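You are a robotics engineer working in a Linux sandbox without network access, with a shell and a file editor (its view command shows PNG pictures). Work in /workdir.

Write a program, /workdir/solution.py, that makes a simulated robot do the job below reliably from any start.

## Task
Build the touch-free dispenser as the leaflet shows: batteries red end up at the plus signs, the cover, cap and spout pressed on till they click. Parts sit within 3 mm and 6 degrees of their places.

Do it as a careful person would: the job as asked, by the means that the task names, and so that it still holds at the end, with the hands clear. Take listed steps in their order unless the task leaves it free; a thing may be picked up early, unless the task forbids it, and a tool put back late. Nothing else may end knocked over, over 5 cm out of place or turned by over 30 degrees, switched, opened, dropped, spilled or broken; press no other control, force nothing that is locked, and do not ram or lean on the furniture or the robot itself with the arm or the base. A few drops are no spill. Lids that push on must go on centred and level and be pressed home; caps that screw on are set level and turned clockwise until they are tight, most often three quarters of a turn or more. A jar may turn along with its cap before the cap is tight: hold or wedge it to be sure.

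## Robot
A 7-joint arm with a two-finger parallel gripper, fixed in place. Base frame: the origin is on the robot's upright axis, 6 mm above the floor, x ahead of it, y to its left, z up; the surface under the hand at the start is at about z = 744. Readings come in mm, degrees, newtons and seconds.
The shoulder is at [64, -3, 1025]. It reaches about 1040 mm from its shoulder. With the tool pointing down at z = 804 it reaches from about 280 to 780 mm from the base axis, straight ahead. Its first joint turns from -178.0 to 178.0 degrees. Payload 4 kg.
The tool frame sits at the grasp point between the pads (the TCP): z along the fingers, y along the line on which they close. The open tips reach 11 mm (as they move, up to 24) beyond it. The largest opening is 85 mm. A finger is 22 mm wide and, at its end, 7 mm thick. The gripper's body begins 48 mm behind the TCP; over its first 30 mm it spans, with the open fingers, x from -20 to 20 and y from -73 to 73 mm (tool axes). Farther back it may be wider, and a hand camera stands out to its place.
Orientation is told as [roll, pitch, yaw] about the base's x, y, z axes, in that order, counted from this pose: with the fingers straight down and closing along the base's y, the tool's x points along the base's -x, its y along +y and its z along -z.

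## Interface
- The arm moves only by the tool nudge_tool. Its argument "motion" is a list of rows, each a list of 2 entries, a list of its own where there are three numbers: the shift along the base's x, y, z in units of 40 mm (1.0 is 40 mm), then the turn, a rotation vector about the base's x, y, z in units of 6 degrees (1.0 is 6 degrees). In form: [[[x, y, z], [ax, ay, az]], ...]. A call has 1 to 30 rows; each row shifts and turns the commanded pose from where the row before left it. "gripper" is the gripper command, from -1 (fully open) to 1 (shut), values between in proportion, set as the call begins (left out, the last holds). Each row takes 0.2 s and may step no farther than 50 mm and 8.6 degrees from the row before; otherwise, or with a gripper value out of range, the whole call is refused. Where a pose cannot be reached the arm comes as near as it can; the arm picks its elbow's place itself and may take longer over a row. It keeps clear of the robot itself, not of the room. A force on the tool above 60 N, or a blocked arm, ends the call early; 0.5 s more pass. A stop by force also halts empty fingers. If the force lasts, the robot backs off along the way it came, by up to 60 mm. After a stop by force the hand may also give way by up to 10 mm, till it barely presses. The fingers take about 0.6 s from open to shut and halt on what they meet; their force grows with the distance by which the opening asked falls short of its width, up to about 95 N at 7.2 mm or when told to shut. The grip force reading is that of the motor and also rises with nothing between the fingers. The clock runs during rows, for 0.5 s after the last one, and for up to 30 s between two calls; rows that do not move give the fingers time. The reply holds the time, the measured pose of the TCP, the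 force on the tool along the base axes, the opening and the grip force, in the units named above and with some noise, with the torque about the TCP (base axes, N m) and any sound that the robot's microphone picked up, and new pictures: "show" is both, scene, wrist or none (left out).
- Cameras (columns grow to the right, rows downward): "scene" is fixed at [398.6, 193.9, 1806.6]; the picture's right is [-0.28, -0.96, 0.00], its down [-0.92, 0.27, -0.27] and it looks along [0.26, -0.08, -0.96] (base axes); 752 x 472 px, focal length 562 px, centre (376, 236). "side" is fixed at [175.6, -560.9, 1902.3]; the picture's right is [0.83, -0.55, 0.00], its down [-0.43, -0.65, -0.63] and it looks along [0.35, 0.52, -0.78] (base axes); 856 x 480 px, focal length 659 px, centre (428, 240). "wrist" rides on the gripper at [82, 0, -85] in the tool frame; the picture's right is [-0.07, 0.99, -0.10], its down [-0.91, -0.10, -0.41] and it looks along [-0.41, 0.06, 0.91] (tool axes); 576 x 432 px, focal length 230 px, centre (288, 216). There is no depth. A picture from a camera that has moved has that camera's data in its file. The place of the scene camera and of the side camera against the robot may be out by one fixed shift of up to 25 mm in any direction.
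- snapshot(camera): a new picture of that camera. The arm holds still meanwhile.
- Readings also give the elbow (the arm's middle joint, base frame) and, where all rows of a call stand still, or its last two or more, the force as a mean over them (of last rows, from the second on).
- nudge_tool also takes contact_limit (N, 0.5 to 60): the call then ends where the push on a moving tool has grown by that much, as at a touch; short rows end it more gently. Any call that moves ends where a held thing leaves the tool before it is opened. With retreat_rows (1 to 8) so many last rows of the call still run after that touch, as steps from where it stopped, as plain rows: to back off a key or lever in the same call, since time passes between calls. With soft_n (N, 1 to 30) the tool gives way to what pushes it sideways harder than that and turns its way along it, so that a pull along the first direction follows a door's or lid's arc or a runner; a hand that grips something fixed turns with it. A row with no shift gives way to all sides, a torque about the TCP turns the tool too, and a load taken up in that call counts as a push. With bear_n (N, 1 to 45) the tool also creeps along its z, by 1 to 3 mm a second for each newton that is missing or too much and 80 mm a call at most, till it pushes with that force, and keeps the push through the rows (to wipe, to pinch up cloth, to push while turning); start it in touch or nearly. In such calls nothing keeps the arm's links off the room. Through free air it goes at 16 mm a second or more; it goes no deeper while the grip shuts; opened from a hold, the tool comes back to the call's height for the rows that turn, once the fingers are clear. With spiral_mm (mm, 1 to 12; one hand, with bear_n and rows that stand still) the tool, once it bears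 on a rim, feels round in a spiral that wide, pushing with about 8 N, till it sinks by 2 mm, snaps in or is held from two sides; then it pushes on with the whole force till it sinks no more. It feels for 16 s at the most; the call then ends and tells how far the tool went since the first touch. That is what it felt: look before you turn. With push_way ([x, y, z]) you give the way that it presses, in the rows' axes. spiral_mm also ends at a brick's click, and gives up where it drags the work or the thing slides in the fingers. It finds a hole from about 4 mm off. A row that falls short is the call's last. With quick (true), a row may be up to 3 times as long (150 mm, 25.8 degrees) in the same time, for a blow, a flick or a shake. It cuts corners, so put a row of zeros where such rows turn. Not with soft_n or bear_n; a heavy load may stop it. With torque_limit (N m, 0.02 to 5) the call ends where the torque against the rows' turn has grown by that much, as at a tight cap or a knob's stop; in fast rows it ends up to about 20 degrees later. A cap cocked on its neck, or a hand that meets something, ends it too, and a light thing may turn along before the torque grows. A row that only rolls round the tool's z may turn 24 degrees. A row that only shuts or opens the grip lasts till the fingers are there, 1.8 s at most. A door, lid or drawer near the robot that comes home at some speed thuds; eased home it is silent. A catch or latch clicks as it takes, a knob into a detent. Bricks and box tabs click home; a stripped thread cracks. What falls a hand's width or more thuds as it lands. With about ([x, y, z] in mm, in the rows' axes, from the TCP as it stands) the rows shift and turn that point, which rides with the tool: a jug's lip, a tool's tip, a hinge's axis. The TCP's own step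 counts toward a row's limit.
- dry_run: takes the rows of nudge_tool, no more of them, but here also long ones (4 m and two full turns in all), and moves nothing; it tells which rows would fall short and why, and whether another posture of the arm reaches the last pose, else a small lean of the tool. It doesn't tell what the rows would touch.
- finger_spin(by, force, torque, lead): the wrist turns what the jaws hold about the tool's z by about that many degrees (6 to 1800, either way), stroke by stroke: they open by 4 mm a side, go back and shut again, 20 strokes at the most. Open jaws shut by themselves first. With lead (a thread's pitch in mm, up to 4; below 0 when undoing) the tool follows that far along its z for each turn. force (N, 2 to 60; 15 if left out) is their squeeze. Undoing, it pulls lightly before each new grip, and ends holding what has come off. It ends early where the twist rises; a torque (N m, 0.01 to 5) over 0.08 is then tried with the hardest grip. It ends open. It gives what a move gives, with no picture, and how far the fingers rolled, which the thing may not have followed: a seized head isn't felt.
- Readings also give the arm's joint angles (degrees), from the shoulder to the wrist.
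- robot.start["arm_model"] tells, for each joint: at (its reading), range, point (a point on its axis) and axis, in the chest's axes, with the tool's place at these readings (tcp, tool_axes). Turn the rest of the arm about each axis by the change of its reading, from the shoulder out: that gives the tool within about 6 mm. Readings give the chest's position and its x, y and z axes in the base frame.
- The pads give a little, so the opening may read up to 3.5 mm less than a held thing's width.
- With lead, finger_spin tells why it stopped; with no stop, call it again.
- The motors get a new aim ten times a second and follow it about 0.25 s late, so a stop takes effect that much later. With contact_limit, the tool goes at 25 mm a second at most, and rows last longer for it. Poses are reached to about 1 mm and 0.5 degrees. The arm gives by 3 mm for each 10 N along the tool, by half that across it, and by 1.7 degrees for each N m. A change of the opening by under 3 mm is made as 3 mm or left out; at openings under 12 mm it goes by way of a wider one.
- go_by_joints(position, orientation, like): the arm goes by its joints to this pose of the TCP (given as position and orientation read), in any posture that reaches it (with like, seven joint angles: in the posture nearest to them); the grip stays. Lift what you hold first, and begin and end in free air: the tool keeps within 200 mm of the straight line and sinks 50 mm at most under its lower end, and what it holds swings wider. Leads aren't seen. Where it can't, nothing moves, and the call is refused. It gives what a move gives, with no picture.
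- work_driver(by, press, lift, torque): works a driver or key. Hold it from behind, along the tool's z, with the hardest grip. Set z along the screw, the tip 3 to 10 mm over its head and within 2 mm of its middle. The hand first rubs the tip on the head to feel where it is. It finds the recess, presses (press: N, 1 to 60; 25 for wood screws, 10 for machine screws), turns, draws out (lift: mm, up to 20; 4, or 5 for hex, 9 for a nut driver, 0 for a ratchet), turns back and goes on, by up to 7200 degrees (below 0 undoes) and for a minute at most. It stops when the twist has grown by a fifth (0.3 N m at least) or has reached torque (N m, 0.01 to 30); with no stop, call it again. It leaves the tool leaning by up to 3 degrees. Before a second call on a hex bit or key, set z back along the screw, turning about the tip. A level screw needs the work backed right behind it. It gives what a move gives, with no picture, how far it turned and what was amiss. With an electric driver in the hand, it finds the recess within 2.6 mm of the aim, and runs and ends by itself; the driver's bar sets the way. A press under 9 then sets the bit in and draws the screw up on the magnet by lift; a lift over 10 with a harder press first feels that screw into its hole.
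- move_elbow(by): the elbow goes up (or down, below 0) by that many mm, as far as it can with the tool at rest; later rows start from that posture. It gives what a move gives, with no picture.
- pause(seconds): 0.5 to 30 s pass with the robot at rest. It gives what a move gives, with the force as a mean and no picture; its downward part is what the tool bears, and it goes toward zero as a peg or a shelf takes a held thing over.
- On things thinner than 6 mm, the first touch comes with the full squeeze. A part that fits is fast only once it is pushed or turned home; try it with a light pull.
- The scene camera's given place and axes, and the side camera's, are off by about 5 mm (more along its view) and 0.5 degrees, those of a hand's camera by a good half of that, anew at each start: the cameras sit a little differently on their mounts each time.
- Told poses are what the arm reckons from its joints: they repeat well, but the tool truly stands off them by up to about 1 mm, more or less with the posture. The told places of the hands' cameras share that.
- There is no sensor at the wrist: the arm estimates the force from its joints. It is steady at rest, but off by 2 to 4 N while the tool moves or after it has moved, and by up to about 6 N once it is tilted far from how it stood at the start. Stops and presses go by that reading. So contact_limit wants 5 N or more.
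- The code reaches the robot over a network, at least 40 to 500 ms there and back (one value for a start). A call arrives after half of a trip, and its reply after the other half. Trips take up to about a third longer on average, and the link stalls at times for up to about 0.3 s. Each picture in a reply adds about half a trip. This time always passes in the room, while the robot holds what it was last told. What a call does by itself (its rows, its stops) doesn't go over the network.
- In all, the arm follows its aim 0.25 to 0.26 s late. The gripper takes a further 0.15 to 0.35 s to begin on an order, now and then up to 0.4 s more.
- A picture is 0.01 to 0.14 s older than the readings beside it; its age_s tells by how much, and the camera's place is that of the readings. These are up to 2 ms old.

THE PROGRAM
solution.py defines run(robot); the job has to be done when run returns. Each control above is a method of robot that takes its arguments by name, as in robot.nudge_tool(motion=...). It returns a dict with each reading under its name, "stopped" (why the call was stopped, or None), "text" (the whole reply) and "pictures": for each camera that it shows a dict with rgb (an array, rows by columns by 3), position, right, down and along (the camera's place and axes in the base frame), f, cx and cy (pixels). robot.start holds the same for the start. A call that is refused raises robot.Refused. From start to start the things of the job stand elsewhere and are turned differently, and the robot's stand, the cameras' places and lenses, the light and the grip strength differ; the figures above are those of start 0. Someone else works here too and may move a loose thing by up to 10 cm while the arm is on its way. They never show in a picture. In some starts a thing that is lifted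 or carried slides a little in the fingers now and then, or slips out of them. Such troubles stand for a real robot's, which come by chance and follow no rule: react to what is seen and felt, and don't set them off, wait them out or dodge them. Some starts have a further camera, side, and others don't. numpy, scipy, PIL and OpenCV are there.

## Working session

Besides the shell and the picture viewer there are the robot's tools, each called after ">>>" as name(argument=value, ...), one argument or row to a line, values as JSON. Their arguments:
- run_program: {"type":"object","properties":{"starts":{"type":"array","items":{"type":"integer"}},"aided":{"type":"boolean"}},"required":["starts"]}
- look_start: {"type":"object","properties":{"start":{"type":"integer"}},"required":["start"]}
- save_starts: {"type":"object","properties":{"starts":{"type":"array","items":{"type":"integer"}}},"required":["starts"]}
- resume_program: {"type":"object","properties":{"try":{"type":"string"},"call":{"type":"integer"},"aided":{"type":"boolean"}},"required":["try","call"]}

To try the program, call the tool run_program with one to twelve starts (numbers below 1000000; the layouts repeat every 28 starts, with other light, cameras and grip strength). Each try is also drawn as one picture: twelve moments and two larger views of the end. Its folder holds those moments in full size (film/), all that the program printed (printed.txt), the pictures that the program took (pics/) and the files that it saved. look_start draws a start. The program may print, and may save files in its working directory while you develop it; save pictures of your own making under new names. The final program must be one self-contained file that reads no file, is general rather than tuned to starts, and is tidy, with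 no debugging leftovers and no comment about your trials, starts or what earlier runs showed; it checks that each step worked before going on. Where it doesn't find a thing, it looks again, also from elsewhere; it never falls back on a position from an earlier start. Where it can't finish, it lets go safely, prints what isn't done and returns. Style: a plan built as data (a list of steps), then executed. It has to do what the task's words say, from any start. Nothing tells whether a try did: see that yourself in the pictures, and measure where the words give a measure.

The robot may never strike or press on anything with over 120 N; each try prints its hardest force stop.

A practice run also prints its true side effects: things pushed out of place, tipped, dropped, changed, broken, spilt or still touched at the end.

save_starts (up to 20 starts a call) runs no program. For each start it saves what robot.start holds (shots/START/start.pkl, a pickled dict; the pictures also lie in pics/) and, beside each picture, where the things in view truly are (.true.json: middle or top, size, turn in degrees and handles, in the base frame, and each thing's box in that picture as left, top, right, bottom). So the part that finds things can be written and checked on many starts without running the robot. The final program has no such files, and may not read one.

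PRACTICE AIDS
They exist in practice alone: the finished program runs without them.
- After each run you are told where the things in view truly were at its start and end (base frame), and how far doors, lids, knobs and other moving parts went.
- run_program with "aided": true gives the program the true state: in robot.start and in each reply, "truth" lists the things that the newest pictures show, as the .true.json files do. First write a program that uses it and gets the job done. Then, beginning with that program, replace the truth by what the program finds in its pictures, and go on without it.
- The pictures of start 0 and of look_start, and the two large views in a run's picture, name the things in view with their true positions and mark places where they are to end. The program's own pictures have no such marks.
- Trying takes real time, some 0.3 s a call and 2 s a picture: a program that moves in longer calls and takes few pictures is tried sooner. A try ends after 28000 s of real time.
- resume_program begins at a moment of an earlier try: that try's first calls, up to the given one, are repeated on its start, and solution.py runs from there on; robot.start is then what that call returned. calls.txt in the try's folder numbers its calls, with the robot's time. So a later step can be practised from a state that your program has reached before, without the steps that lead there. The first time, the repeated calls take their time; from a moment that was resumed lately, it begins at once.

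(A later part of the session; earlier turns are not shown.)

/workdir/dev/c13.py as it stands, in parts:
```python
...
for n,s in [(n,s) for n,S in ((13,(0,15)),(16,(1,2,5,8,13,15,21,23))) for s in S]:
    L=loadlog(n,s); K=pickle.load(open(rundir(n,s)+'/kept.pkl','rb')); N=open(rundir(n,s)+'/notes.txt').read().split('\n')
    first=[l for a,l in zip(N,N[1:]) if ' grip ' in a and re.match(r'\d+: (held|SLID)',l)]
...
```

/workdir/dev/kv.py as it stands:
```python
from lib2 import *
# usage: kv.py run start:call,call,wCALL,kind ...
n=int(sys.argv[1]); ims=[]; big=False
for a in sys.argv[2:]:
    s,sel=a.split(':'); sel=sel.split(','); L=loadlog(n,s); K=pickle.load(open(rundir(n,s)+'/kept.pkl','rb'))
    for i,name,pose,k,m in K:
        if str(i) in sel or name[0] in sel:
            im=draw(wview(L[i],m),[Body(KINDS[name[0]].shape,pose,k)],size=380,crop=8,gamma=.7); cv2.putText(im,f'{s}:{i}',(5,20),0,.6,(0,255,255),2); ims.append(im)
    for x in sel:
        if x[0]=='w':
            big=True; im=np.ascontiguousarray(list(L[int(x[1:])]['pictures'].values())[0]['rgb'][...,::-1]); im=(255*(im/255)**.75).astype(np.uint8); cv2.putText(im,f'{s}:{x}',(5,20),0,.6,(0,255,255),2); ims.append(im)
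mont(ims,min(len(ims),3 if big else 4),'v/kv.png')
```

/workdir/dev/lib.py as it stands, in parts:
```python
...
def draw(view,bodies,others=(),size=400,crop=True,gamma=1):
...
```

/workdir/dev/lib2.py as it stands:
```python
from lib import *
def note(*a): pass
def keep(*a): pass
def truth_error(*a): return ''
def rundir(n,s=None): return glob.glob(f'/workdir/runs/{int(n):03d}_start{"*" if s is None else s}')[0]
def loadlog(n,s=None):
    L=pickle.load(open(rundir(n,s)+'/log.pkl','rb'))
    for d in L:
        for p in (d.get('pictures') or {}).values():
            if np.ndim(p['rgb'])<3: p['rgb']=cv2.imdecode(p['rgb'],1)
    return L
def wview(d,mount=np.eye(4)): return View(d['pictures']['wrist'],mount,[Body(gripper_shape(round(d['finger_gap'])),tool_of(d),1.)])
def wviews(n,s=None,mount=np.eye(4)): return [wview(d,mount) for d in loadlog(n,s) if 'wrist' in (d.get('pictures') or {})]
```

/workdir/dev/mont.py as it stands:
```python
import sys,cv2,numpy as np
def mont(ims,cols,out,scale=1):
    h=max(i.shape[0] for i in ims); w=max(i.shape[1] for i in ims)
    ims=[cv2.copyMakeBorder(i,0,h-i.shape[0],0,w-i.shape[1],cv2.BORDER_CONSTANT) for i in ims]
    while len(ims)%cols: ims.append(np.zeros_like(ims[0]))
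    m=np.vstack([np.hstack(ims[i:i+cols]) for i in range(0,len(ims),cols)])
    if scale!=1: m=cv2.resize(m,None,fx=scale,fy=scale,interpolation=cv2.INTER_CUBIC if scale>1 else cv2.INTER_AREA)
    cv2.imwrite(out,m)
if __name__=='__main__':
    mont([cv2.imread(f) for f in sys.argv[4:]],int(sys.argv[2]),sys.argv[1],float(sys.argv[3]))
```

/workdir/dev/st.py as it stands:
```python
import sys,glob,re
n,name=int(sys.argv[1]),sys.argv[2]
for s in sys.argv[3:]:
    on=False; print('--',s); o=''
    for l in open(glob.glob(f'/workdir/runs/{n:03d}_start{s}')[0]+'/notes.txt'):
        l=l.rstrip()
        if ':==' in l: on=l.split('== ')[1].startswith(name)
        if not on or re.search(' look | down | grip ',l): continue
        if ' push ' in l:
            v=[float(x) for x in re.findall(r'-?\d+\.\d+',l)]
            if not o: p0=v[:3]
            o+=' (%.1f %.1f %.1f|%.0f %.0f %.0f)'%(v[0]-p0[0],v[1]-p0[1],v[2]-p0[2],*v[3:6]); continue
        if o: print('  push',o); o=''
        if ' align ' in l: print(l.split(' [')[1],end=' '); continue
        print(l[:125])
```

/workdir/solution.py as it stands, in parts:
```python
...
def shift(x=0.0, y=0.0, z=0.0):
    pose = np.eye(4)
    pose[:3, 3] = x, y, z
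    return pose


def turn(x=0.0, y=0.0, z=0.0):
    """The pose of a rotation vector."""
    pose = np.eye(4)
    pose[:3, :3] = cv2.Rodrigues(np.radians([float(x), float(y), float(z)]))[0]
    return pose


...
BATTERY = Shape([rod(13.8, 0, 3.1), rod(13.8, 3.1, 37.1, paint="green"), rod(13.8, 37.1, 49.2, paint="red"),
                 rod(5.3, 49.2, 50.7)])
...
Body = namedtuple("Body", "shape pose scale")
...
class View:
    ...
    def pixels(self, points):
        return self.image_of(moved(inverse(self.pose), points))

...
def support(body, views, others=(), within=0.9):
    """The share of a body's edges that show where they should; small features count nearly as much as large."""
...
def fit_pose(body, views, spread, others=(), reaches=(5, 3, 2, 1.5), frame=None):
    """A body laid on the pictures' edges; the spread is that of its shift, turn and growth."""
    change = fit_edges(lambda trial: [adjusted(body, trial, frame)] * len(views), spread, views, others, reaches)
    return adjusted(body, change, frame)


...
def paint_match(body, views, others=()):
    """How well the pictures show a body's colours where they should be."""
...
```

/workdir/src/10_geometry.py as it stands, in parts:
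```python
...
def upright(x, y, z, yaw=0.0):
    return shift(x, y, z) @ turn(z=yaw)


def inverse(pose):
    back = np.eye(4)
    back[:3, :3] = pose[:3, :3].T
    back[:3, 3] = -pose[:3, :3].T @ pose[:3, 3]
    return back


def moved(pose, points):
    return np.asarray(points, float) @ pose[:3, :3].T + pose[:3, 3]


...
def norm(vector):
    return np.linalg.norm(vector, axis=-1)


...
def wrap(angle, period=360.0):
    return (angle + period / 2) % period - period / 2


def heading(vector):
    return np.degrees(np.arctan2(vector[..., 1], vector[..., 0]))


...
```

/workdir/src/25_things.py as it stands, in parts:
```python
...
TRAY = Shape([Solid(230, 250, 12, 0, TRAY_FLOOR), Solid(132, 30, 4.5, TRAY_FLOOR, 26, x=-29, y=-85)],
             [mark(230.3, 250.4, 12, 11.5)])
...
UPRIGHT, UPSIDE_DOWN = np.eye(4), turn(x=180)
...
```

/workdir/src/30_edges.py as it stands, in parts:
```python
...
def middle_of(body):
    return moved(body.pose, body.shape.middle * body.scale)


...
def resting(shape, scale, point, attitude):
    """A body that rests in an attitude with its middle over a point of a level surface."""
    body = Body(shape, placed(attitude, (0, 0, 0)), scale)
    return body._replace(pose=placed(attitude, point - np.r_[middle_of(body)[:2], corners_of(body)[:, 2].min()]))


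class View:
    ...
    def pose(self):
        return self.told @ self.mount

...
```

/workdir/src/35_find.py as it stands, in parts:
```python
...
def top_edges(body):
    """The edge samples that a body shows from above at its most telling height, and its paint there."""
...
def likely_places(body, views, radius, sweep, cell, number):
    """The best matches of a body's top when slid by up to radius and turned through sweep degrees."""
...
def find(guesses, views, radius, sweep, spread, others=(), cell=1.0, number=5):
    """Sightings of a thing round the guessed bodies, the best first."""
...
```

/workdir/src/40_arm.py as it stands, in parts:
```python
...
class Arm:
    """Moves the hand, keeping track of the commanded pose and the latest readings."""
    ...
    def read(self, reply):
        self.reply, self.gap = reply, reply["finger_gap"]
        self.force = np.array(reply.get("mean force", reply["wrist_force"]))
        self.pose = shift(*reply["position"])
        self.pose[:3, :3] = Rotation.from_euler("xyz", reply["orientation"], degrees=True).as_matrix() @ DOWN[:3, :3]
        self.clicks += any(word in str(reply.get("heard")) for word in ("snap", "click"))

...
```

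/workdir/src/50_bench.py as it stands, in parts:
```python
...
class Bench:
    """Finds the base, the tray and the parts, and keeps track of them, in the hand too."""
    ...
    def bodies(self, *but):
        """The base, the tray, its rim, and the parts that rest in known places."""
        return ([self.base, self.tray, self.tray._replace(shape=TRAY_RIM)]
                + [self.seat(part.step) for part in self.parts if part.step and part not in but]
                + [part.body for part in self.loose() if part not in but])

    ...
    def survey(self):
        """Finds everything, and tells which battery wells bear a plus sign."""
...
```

```bash
cd /workdir && export OMP_NUM_THREADS=1; for s in 5 13 23 11; do echo == $s; grep -E "== |seated| in |SLID|SPIRAL|PRESS|TROUBLE|>>" runs/017_start$s/notes.txt | grep -v "to be found" | cut -c1-135 | head -17; done
```

```text
== 5
102:== battery 1 battery 5.55 True lean 0.35 w 13.53 t 412.60
120: in 0.03 of 38.93 False [-0.50 -0.60 2.90] 0
124: seated 0.94 [0.48 0.07 -0.56] [-0.04 0.28 0.00] T[0.6,0.3,0.4] t0
124:== battery 2 battery 4.30 True lean 0.45 w 13.53 t 459.00
136: SLID 0.59 [-0.02 0.12 -5.70] [0.06 0.03 0.00] T[2.7,-0.5,4.3] t179 13.20
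142: in 33.13 of 38.93 True [0.40 -0.90 -0.20] 0
159: seated 0.44 [0.04 0.15 7.68] [4.74 -0.84 0.00] T[-16.0,5.2,0.4] t1
165: seated 0.50 [0.16 0.12 26.85] [-1.79 -0.38 0.00] T[-16.0,5.2,0.4] t1
168: PRESS -2.97 [-0.00 0.89 26.84]
172: seated 0.73 [0.74 0.98 27.71] [-2.04 1.41 0.00] T[-16.0,5.2,0.4] t1
179: seated 0.37 [-0.04 0.28 27.73] [-1.96 -1.20 -0.00] T[-16.0,5.2,0.4] t1
179:TROUBLE the battery is not in its place
207:== battery 2 battery 4.30 True lean 0.55 w 13.53 t 666.50
220: in 0.67 of 38.93 False [-1.40 -0.20 3.60] 0
224: seated 0.80 [0.37 -1.23 -0.94] [-3.21 -1.52 -0.05] T[1.3,-0.0,0.4] t180
252:== battery 3 battery 5.55 True lean 0.53 w 13.53 t 802.90
266: in -0.00 of 38.93 False [-1.00 -1.70 3.20] 0
== 13
64:== battery 1 battery 5.56 True lean 0.27 w 13.50 t 261.60
80: in -0.01 of 38.86 False [-1.50 0.70 4.30] 0
84: seated 0.65 [-0.04 0.08 0.63] [-0.98 0.36 0.00] T[-0.1,0.1,-0.2] t0
91: seated 0.88 [0.11 0.30 -0.71] [-0.15 0.04 -0.00] T[-0.1,0.1,-0.2] t0
99:== battery 2 battery 4.31 True lean 0.26 w 13.50 t 360.90
117: in -0.61 of 38.86 False [-2.50 1.40 4.60] 0
121: seated 0.65 [0.21 -0.22 1.36] [0.14 0.11 -0.00] T[-0.1,0.1,-0.2] t180
128: seated 0.64 [1.30 -1.29 2.84] [-5.26 -3.68 0.05] T[-0.1,0.1,-0.2] t180
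131: PRESS -0.45 [-0.28 0.97 2.69]
147: seated 0.88 [0.04 0.21 1.26] [-0.18 -0.05 -0.00] T[-0.1,0.1,-0.2] t180
147:== battery 3 battery 5.57 True lean 0.74 w 13.50 t 473.30
163: in 0.37 of 38.86 True [0.00 0.50 0.30] 0
167: seated 0.44 [-0.04 0.09 0.82] [-0.82 0.53 0.00] T[0.5,-0.1,-0.2] t0
174: seated 0.85 [0.17 0.06 -1.23] [0.02 0.09 0.00] T[0.5,-0.1,-0.2] t0
174:== battery 4 battery 4.32 True lean 1.24 w 13.50 t 541.70
187: SLID 0.43 [0.24 -0.10 -3.92] [-0.07 -0.19 0.00] T[0.8,1.1,3.3] t178 13.70
194: in -2.59 of 38.86 True [-0.60 2.10 -0.90] 0
== 23
19:== battery 1 battery 4.28 True lean 0.26 w 14.34 t 61.10
36: in 0.92 of 41.27 True [-0.70 -1.70 0.80] 0
40: seated 0.96 [-0.24 0.11 0.40] [0.03 -0.20 0.00] T[-0.3,-0.5,-0.3] t0
40:== battery 2 battery 3.58 True lean 0.45 w 14.34 t 122.00
53: SLID 0.65 [-0.03 0.04 -2.21] [0.13 -0.06 0.00] T[0.2,1.0,1.3] t180 14.10
59: in -1.50 of 41.27 False [-0.80 -1.20 3.90] 0
63: seated 0.58 [-0.02 -1.05 1.74] [-3.83 -1.40 -0.05] T[0.7,0.4,-0.3] t180
70: seated 0.56 [-1.24 -1.20 3.22] [-5.11 5.78 0.03] T[0.7,0.4,-0.3] t180
74: PRESS -1.29 [1.40 1.12 2.98]
90: seated 0.88 [-1.04 -1.27 0.77] [-5.71 3.74 -0.07] T[-0.3,0.4,-0.3] t180
96: seated 0.53 [1.07 -1.16 2.99] [-4.01 -3.23 0.03] T[-0.3,0.4,-0.3] t180
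99: PRESS -1.29 [-0.41 0.67 2.89]
115: seated 0.81 [0.93 -1.06 3.10] [-2.82 -0.97 0.07] T[0.7,0.4,-0.3] t180
121: seated 0.41 [-0.05 -1.18 5.74] [-4.99 0.89 0.03] T[0.7,0.4,-0.3] t180
121:TROUBLE the battery is not in its place
148:== battery 2 battery 3.58 True lean 0.50 w 14.34 t 417.00
166: in 50.38 of 41.27 True [-1.00 -0.20 0.50] 0
== 11
19:== battery 1 battery 5.60 True lean 0.19 w 13.05 t 55.50
37: in -0.03 of 37.55 True [0.60 -0.70 0.70] 0
41: seated 0.96 [-0.21 0.01 0.37] [0.02 -0.05 0.00] T[-0.8,-0.0,-0.6] t0
41:== battery 2 battery 4.33 True lean 0.30 w 13.05 t 110.50
57: in 0.01 of 37.55 True [0.30 0.90 0.30] 0
61: seated 0.85 [1.51 -1.49 -0.54] [-5.84 -4.53 0.05] T[0.8,-1.1,-0.6] t180
67: seated 0.50 [-1.38 -1.41 5.22] [-4.72 5.60 0.04] T[0.8,-1.1,-0.6] t180
67:TROUBLE the battery is not in its place
95:== battery 2 battery 4.34 True lean 0.38 w 13.05 t 257.80
112: in 46.11 of 37.55 True [-0.10 0.50 0.50] 0
113: SPIRAL 46.11 None [0.50 0.50 7.83] [0.91 -3.51]
114:TROUBLE the battery does not go in
114:== battery 2 battery 0.70 True lean 0.50 w 13.05 t 316.00
122: in 47.44 of 37.55 True [-0.30 0.10 0.60] 0
123: SPIRAL 47.14 None [0.18 0.26 7.84] [0.98 -3.32]
124:TROUBLE the battery does not go in
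128:== battery 2 battery 0.01 False lean 0.63 w 13.05 t 355.70
```

```bash
cd /workdir && export OMP_NUM_THREADS=1; grep -E "seek" runs/017_start5/notes.txt | head -14 | cut -c1-80; grep -E "seek" runs/017_start13/notes.txt | head -12| cut -c1-80; python dev/st.py 17 "battery 2" 5 | head -8;  python dev/kv.py 17 5:136,159,165 13:84,121,128,187 23:53,63,70 11:61,67
```

```text
19:seek tank 0.86 T[0.1,-0.2,1.2] y0 t0
19:seek spout 0.80 T[1.3,0.2,1.1] y1 t3
19:seek pump 0.93 T[1.1,0.5,0.8] y1 t0
19:seek cap 0.94 T[0.8,0.3,0.6] t0
19:seek strainer 0.90 T[1.9,0.2,0.5] t0
19:seek grille 0.98 T[0.9,1.2,0.9] y-0 t0
19:seek cover 0.69 T[0.6,0.1,0.3] y0 t0
19:seek battery 0.43 T[1.2,-0.6,0.4] t0
19:seek battery 0.43 T[1.2,-0.6,0.4] t0
19:seek battery 0.43 T[1.2,-0.6,0.4] t0
19:seek battery 0.43 T[1.2,-0.6,0.4] t0
25:seek battery 0.41 T[1.0,-0.6,0.1] t0
32:seek battery 0.20 T[-34.9,17.8,-52.9] t0
38:seek battery 0.42 T[1.2,-0.3,-0.1] t0
19:seek tank 0.92 T[0.2,0.2,0.5] y0 t0
19:seek spout 0.84 T[0.5,-0.9,0.3] y1 t3
19:seek pump 0.92 T[0.4,0.3,0.9] y0 t0
19:seek cap 0.95 T[0.7,0.4,-0.0] t0
19:seek strainer 0.89 T[0.4,-0.4,-0.3] t0
19:seek grille 0.96 T[0.6,0.2,0.9] y0 t0
19:seek cover 0.88 T[-0.1,-0.5,-0.4] y-0 t0
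19:seek battery 0.95 T[0.7,0.0,0.5] t0
19:seek battery 0.85 T[-0.5,-0.9,0.4] t180
19:seek battery 0.83 T[-0.1,-0.8,0.6] t0
19:seek battery 0.18 T[-28.7,2.2,0.7] t180
25:seek battery 0.26 T[0.8,-20.6,18.6] t180
-- 5
124:== battery 2 battery 4.30 True lean 0.45 w 13.53 t 459.00
134: lift [-0.80 0.80 -3.70]
136: SLID 0.59 [-0.02 0.12 -5.70] [0.06 0.03 0.00] T[2.7,-0.5,4.3] t179 13.20
-0.09 -0.87] 0.51 0.53] 0.31 -0.67] 0.31 -0.57] 142: in 33.13 of 38.93 True [0.40 -0.90 -0.20] 0
  push  (0.0 0.0 0.0|0 -1 4) (0.0 0.0 0.0|-1 -2 8) (0.9 0.9 -0.2|-0 -2 12) (0.6 0.9 -0.2|0 -1 14) (0.9 1.0 -0.2|-1 -2 18) (1.2 0.9 -0.1|1 -2 21) (1.0 1.0 -0.2|0 -1 25) (1.0 1.0 -0.2|-1 -2 29) (1.2 0.9 -0.2|-0 -2 32) (0.9 0.9 -0.2|-0 -2 36) (1.0 0.9 -0.2|-0 -2 39) (1.0 0.9 -0.2|-2 -2 43) (1.0 1.0 -0.3|-2 -2 46)
159: seated 0.44 [0.04 0.15 7.68] [4.74 -0.84 0.00] T[-16.0,5.2,0.4] t1
165: seated 0.50 [0.16 0.12 26.85] [-1.79 -0.38 0.00] T[-16.0,5.2,0.4] t1
```

View /workdir/v/kv.png

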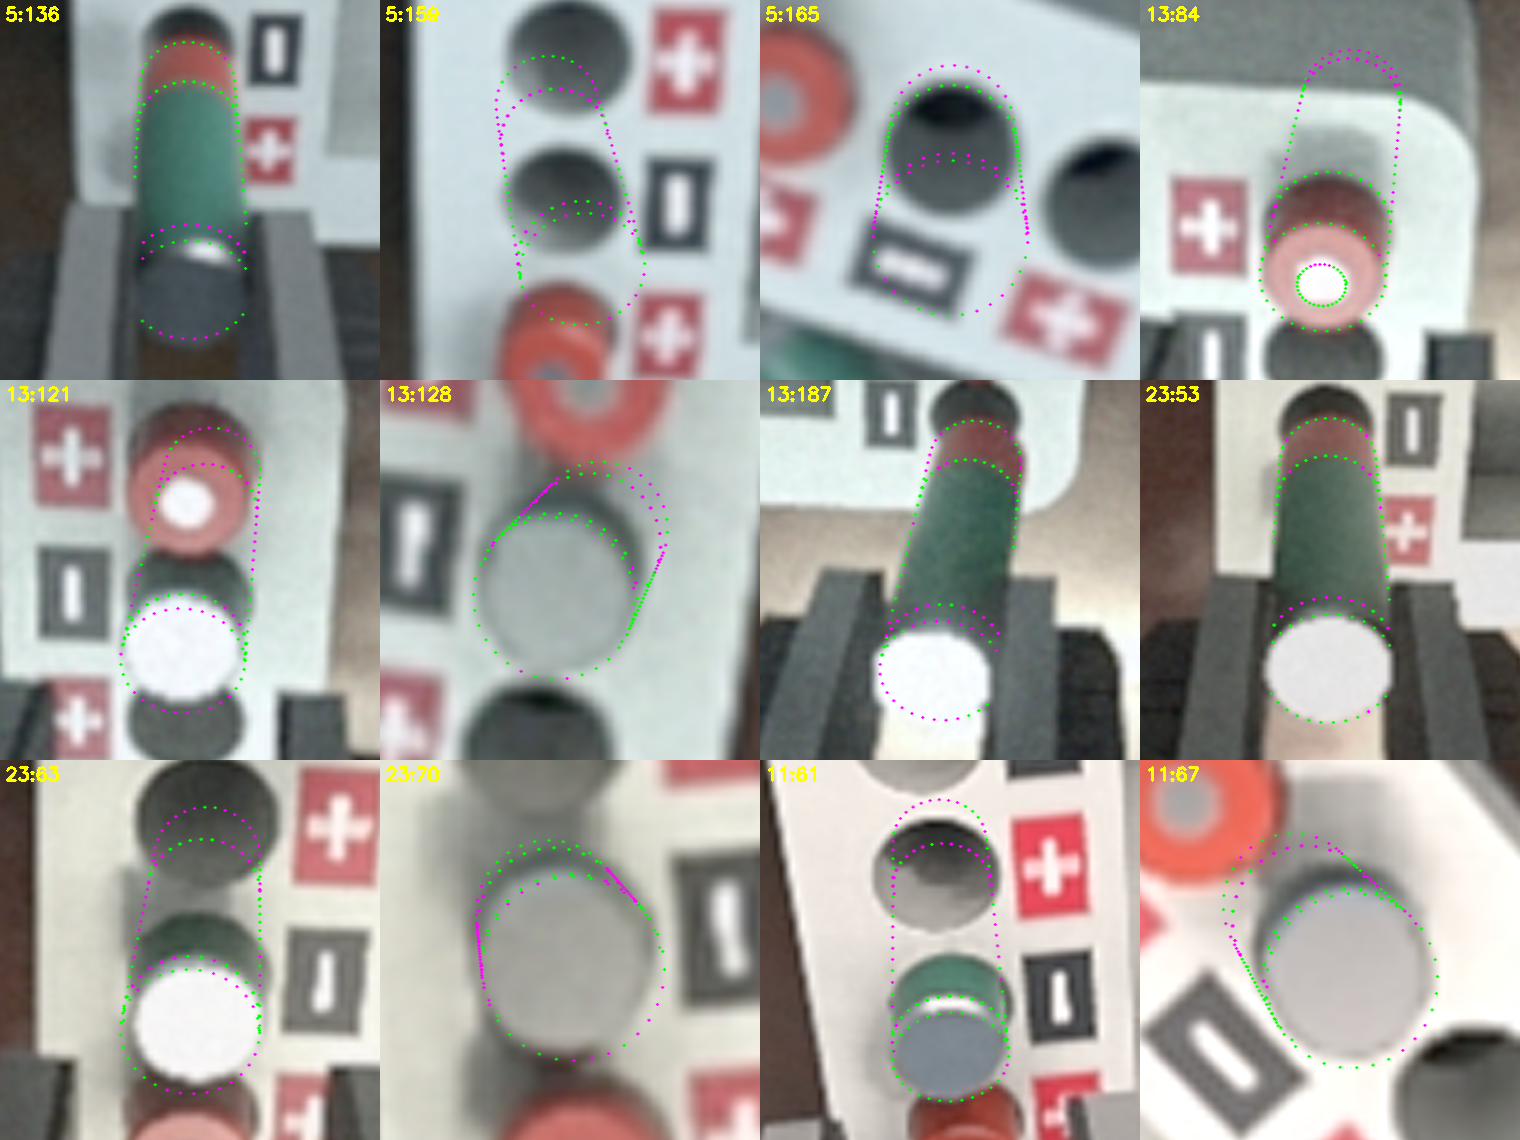

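```bash
cd /workdir && export OMP_NUM_THREADS=1 PYTHONPATH=$PYTHONPATH:dev; grep -n -A1 "^BATTERY\|^HUES" runs/016_start5/solution.py src_old1/*.py 2>/dev/null | cut -c1-220; ls runs/016_start5; python - <<'E'
from lib2 import *
ims=[]
for s in (5,13,23,11,2,8):
    L=loadlog(17,s); K=pickle.load(open(rundir(17,s)+'/kept.pkl','rb')); m,k=K[0][4],K[0][3]
    B=[t for t in L[19]['truth'] if t['name']=='battery']; c=np.mean([t['centre'] for t in B],0)
    for i in (15,19):
        v=wview(L[i],m); p=v.pixels(c); h=62; q=380/2/h; o=p-h
        im=cv2.warpAffine(np.ascontiguousarray(v.rgb[...,::-1]),np.array([[q,0,-q*o[0]],[0,q,-q*o[1]]]),(380,380),flags=cv2.INTER_CUBIC)
        cv2.putText(im,f'{s}:{i}',(5,20),0,.6,(0,255,255),2); ims.append(im)
    vs=[wview(L[i],m) for i in (15,17,19)]
    for t in B:
        b=Body(BATTERY,shift(*t['centre'])@turn(x=180*(t['tilt']>90))@shift(*-BATTERY.middle*k),k); b=fit_pose(b,vs,(2,2,1,1,1,.01))
        print(s,t['tilt'],'%.2f %.2f'%(support(b,vs),paint_match(b,vs)),end=' | ')
    print()
mont(ims,4,'v/kv.png')
E
```

```text
runs/016_start5/solution.py:251:BATTERY = Shape([rod(13.9, 0, 2.2, foot=0.7, paint="pale"), rod(13.9, 2.2, 37, paint="green"),
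runs/016_start5/solution.py-252-                 rod(13.9, 37, 49.1, paint="red"), rod(5.2, 49.1, 50.4)])
--
runs/016_start5/solution.py:497:HUES = {"red": (6, 14, 0.45), "orange": (24, 14, 0.52), "green": (135, 50, 0.18), "blue": (218, 22, 0.32)}
runs/016_start5/solution.py-498-
--
src_old1/25_things.py:21:BATTERY = Shape([rod(13.9, 0, 2.2, foot=0.7, paint="pale"), rod(13.9, 2.2, 37, paint="green"),
src_old1/25_things.py-22-                 rod(13.9, 37, 49.1, paint="red"), rod(5.2, 49.1, 50.4)])
--
src_old1/35_find.py:6:HUES = {"red": (6, 14, 0.45), "orange": (24, 14, 0.52), "green": (135, 50, 0.18), "blue": (218, 22, 0.32)}
src_old1/35_find.py-7-
calls.txt
film
film.png
kept.pkl
log.pkl
notes.txt
pics
printed.txt
solution.py
5 180 0.62 0.05 | 5 180 0.61 0.05 | 5 0 0.70 0.27 | 5 0 0.73 0.32 | 
13 180 0.67 0.04 | 13 180 0.86 0.58 | 13 0 0.78 0.49 | 13 0 0.73 0.75 | 
23 180 0.61 0.04 | 23 180 0.57 0.04 | 23 0 0.73 0.32 | 23 0 0.70 0.24 | 
11 180 0.63 0.04 | 11 180 0.61 0.04 | 11 0 0.77 0.29 | 11 0 0.77 0.29 | 
2 180 0.59 0.03 | 2 180 0.73 0.04 | 2 0 0.79 0.36 | 2 0 0.76 0.63 | 
8 180 0.72 0.09 | 8 180 0.76 0.04 | 8 0 0.77 0.44 | 8 0 0.75 0.40 | 
```

View /workdir/v/kv.png

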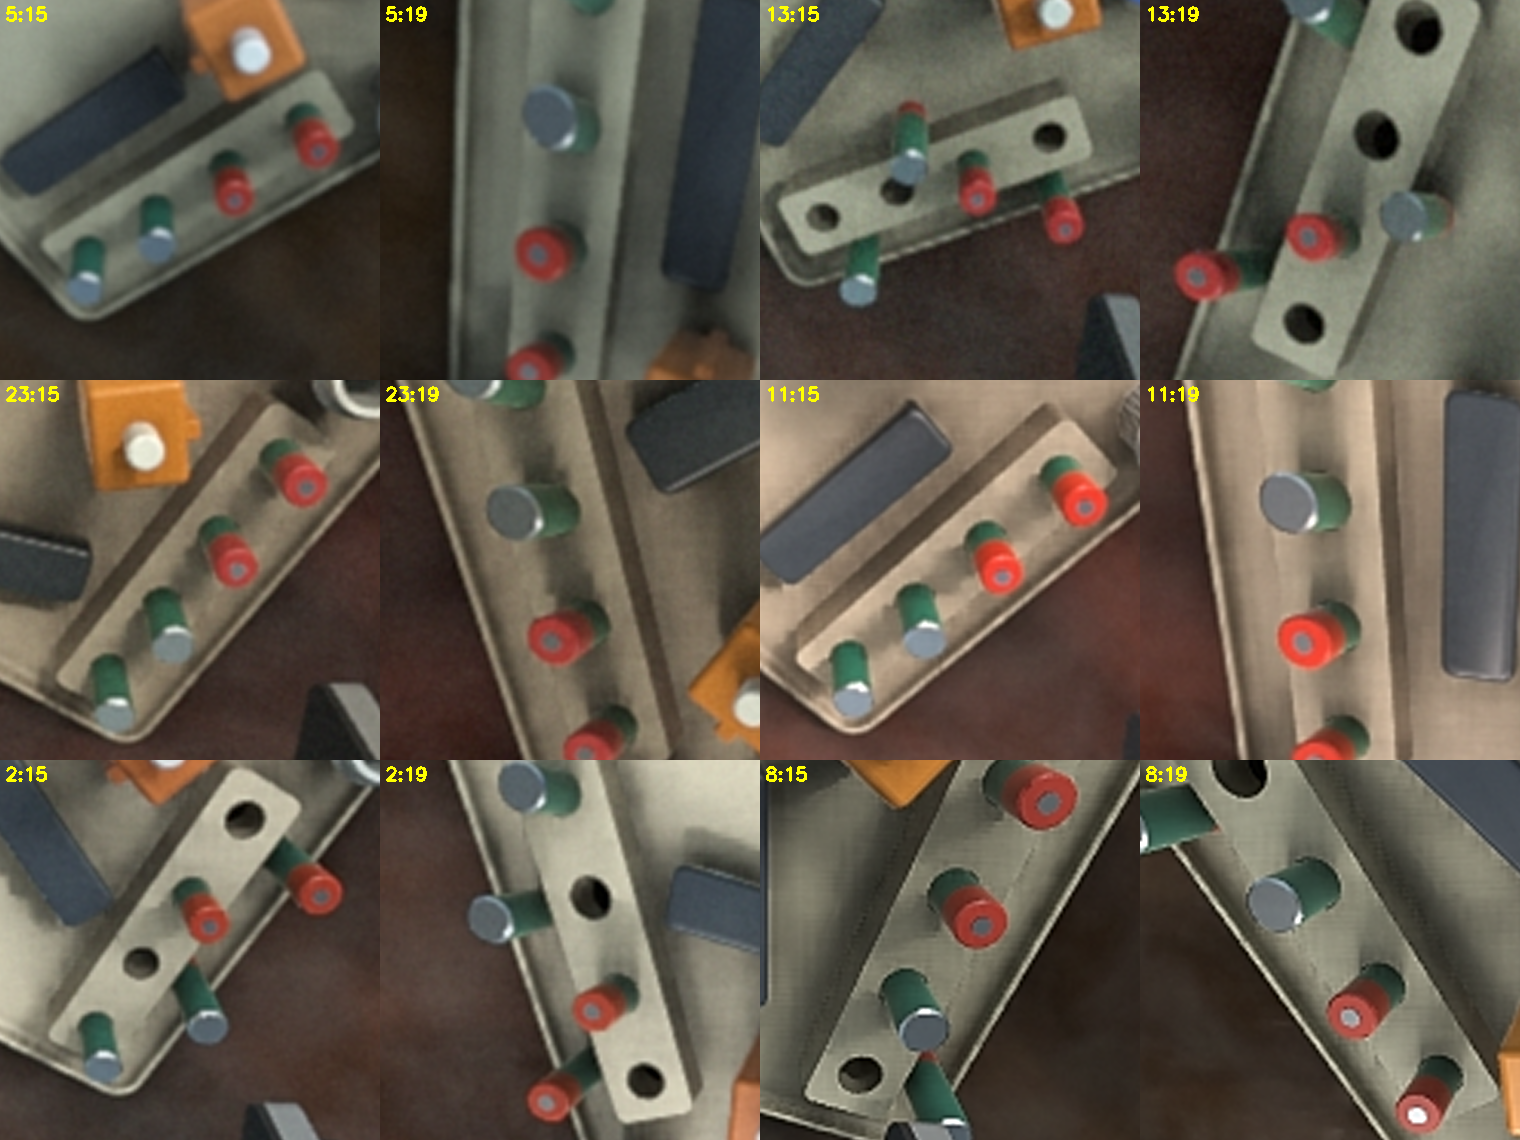

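```bash
cd /workdir && export OMP_NUM_THREADS=1 PYTHONPATH=$PYTHONPATH:dev; cat > dev/d1.py <<'E'
from lib2 import *
import re
def setup(n,s):
    L=loadlog(n,s); K=pickle.load(open(rundir(n,s)+'/kept.pkl','rb')); m,k=K[0][4],K[0][3]
    N=open(rundir(n,s)+'/notes.txt').read().split('\n'); c=[l for l in N if ':calib' in l][-1]
    i0=int(c.split(':')[0]); p=np.array(re.findall(r'\[(.*?)\]',c)[1].split(),float)
    return L,K,N,m,k,p,i0
ALL=[(13,0),(16,1),(16,15),(16,21)]+[(17,s) for s in (2,5,8,11,13,23)]
if __name__=='__main__':
  for n,s in ALL:
    L,K,N,m,k,p,i0=setup(n,s); vs=[wview(L[i0+j],m) for j in (2,4,6)]
    t=[t for d in L for t in d.get('truth',[]) if 'parts tray' in t['name']][0]
    S=find([Body(TRAY,upright(*t['centre'][:2]+np.array([9,-7]),p[2],t['yaw']+3),k)],vs,130,360,(10,10,.1,.1,.1,5),cell=2.,number=4)
    print(n,s,' | '.join('%.2f d%.0f y%.0f'%(x.merit,norm(x.body.pose[:2,3]-t['centre'][:2]),wrap(heading(x.body.pose[:,0])-t['yaw'])) for x in S), moved(inverse(upright(*t['centre'],t['yaw'])),[b['centre'] for b in L[i0+6]['truth'] if b['name']=='battery'])[:,:2].ravel()/k if s in (5,11,23) else '')
E
python dev/d1.py
```

```text
13 0 0.73 d2 y-0 | 0.57 d10 y-0 | 0.55 d2 y180 | 0.44 d10 y180 
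16 1 0.73 d1 y-1 | 0.54 d1 y180 | 0.44 d12 y1 | 0.34 d13 y-178 
16 15 0.69 d1 y1 | 0.55 d1 y-179 | 0.37 d10 y4 | 0.33 d10 y-177 
16 21 0.77 d0 y0 | 0.56 d1 y-180 | 0.41 d61 y0 | 0.36 d61 y-180 
17 2 0.83 d1 y0 | 0.64 d1 y-180 | 0.49 d15 y0 | 0.44 d8 y180 
17 5 0.79 d1 y-0 | 0.61 d2 y179 | 0.41 d13 y1 | 0.36 d14 y-91 [-79.94 -84.86 -45.89 -84.38 -11.74 -84.92  22.31 -84.44]
17 8 0.76 d0 y-0 | 0.58 d0 y180 | 0.49 d12 y1 | 0.41 d12 y-178 
17 11 0.76 d1 y0 | 0.61 d1 y-180 | 0.48 d11 y2 | 0.43 d17 y0 [-78.62 -84.65 -45.59 -84.73 -11.49 -84.86  22.65 -83.92]
17 13 0.78 d1 y-0 | 0.59 d1 y180 | 0.54 d17 y180 | 0.45 d17 y-0 
17 23 0.74 d1 y-0 | 0.61 d1 y180 | 0.57 d11 y-0 | 0.42 d12 y-179 [-79.6  -84.26 -46.53 -84.86 -12.55 -84.43  21.49 -84.96]
```

```bash
cd /workdir && export OMP_NUM_THREADS=1 PYTHONPATH=$PYTHONPATH:dev; cat > dev/rp.py <<'E'
import lib
from lib2 import *
class End(Exception): pass
class Replay:
    Refused=KeyError
    def __init__(s,L,last): s.L=L; s.i=0; s.start=L[0]; s.last=last
    def __getattr__(s,name):
        def f(**k):
            want=k.get('show')=='wrist' or name=='snapshot'
            s.i+=1
            while want and s.i<len(s.L) and not s.L[s.i].get('pictures'): s.i+=1
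            if s.i>s.last: raise End
            return s.L[s.i]
        return f
lib.note=lambda *a:None; lib.keep=lambda *a:None; lib.truth_error=lambda *a:''; lib.true_floor=lambda:0
def surveyed(n,s,last=19):
    L=loadlog(n,s); be=Bench(Arm(Replay(L,last)))
    try: be.survey()
    except End: pass
    return L,be
if __name__=='__main__':
    f0=lib.find
    def f(g,*a,**k):
        S=f0(g,*a,**k)
        if g[0].shape is TRAY: print([('%.2f'%x.merit,x.body.pose[:2,3].round(),round(heading(x.body.pose[:,0])),round(x.body.scale,3)) for x in S])
        return S
    lib.find=f
    for s in sys.argv[2:]: L,be=surveyed(sys.argv[1],s); print([p.kind.name for p in be.parts if p.lost])
E
python dev/rp.py 17 5 13
```

```text
[('0.99', array([644., 294.]), -96, np.float64(0.985)), ('0.83', array([644., 294.]), 84, np.float64(0.985)), ('0.45', array([1043.,  222.]), -91, np.float64(0.98))]
[('0.60', array([647., 298.]), 84, np.float64(0.973)), ('0.49', array([644., 298.]), -96, np.float64(0.973)), ('0.35', array([636., 309.]), 175, np.float64(0.973)), ('0.31', array([636., 309.]), -5, np.float64(0.973))]
['battery', 'battery', 'battery', 'battery']
[('0.98', array([632., 262.]), -111, np.float64(0.999)), ('0.79', array([632., 262.]), 69, np.float64(0.997)), ('0.68', array([635., 271.]), 69, np.float64(0.994))]
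[('0.78', array([625., 255.]), -110, np.float64(0.971)), ('0.58', array([624., 255.]), 70, np.float64(0.971)), ('0.43', array([626., 265.]), 69, np.float64(0.971)), ('0.41', array([615., 262.]), 74, np.float64(0.971))]
['battery']
```

```bash
cd /workdir && export OMP_NUM_THREADS=1 PYTHONPATH=$PYTHONPATH:dev; python - <<'E'
from rp import *
L,be=surveyed(17,13); vs=[wview(L[i],be.arm.mount) for i in (15,17,19)]
part=[p for p in be.parts if p.lost][0]; O=be.bodies(part); k=be.scale
g=resting(BATTERY,k,np.r_[middle_of(be.tray)[:2],be.floor+4*k],UPSIDE_DOWN)
print([(t['centre'],t['tilt']) for t in L[19]['truth'] if t['name']=='battery'], top_edges(g)[3], top_edges(g)[0][:,2].mean())
ims=[]
for b in likely_places(g,vs,170,0,1.,14):
    c=fit_pose(b,vs,(4,4,1,2,2,.01),O,(4,2.5,1.5)); print(middle_of(b),middle_of(c),'%.2f %.2f'%(support(c,vs,O),paint_match(c,vs,O)))
    if support(c,vs,O)>.6 and len(ims)<9: ims+=[draw(v,[c],O,size=300) for v in vs]
mont(ims,3,'v/kv.png')
E
```

```text
[([551.0, 355.0, 786.0], 180), ([578.0, 304.0, 786.0], 180), ([552.0, 295.0, 786.0], 0), ([519.0, 278.0, 786.0], 0)] None 810.2190132204013
[552.6  354.28 785.59] [551.56 355.84 785.61] 0.84 0.20
[519.6  278.28 785.59] [519.42 278.71 785.4 ] 0.81 0.20
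[552.6  294.28 785.59] [551.47 294.85 785.29] 0.84 0.20
[582.6  351.28 785.59] [579.69 352.81 785.33] 0.52 0.11
[513.6  210.28 785.59] [515.1  211.88 785.48] 0.49 0.03
[680.6  140.28 785.59] [681.67 140.15 785.61] 0.20 0.20
[551.6  269.28 785.59] [548.84 268.48 785.6 ] 0.43 0.16
[554.6  260.28 785.59] [552.97 259.57 785.78] 0.44 0.05
[572.6  323.28 785.59] [570.87 323.6  785.67] 0.42 0.23
[579.6  304.28 785.59] [577.93 305.06 785.63] 0.88 0.59
[720.6  412.28 785.59] [721.55 413.19 785.67] 0.39 0.03
[623.6  165.28 785.59] [624.19 166.2  785.63] 0.34 0.05
```

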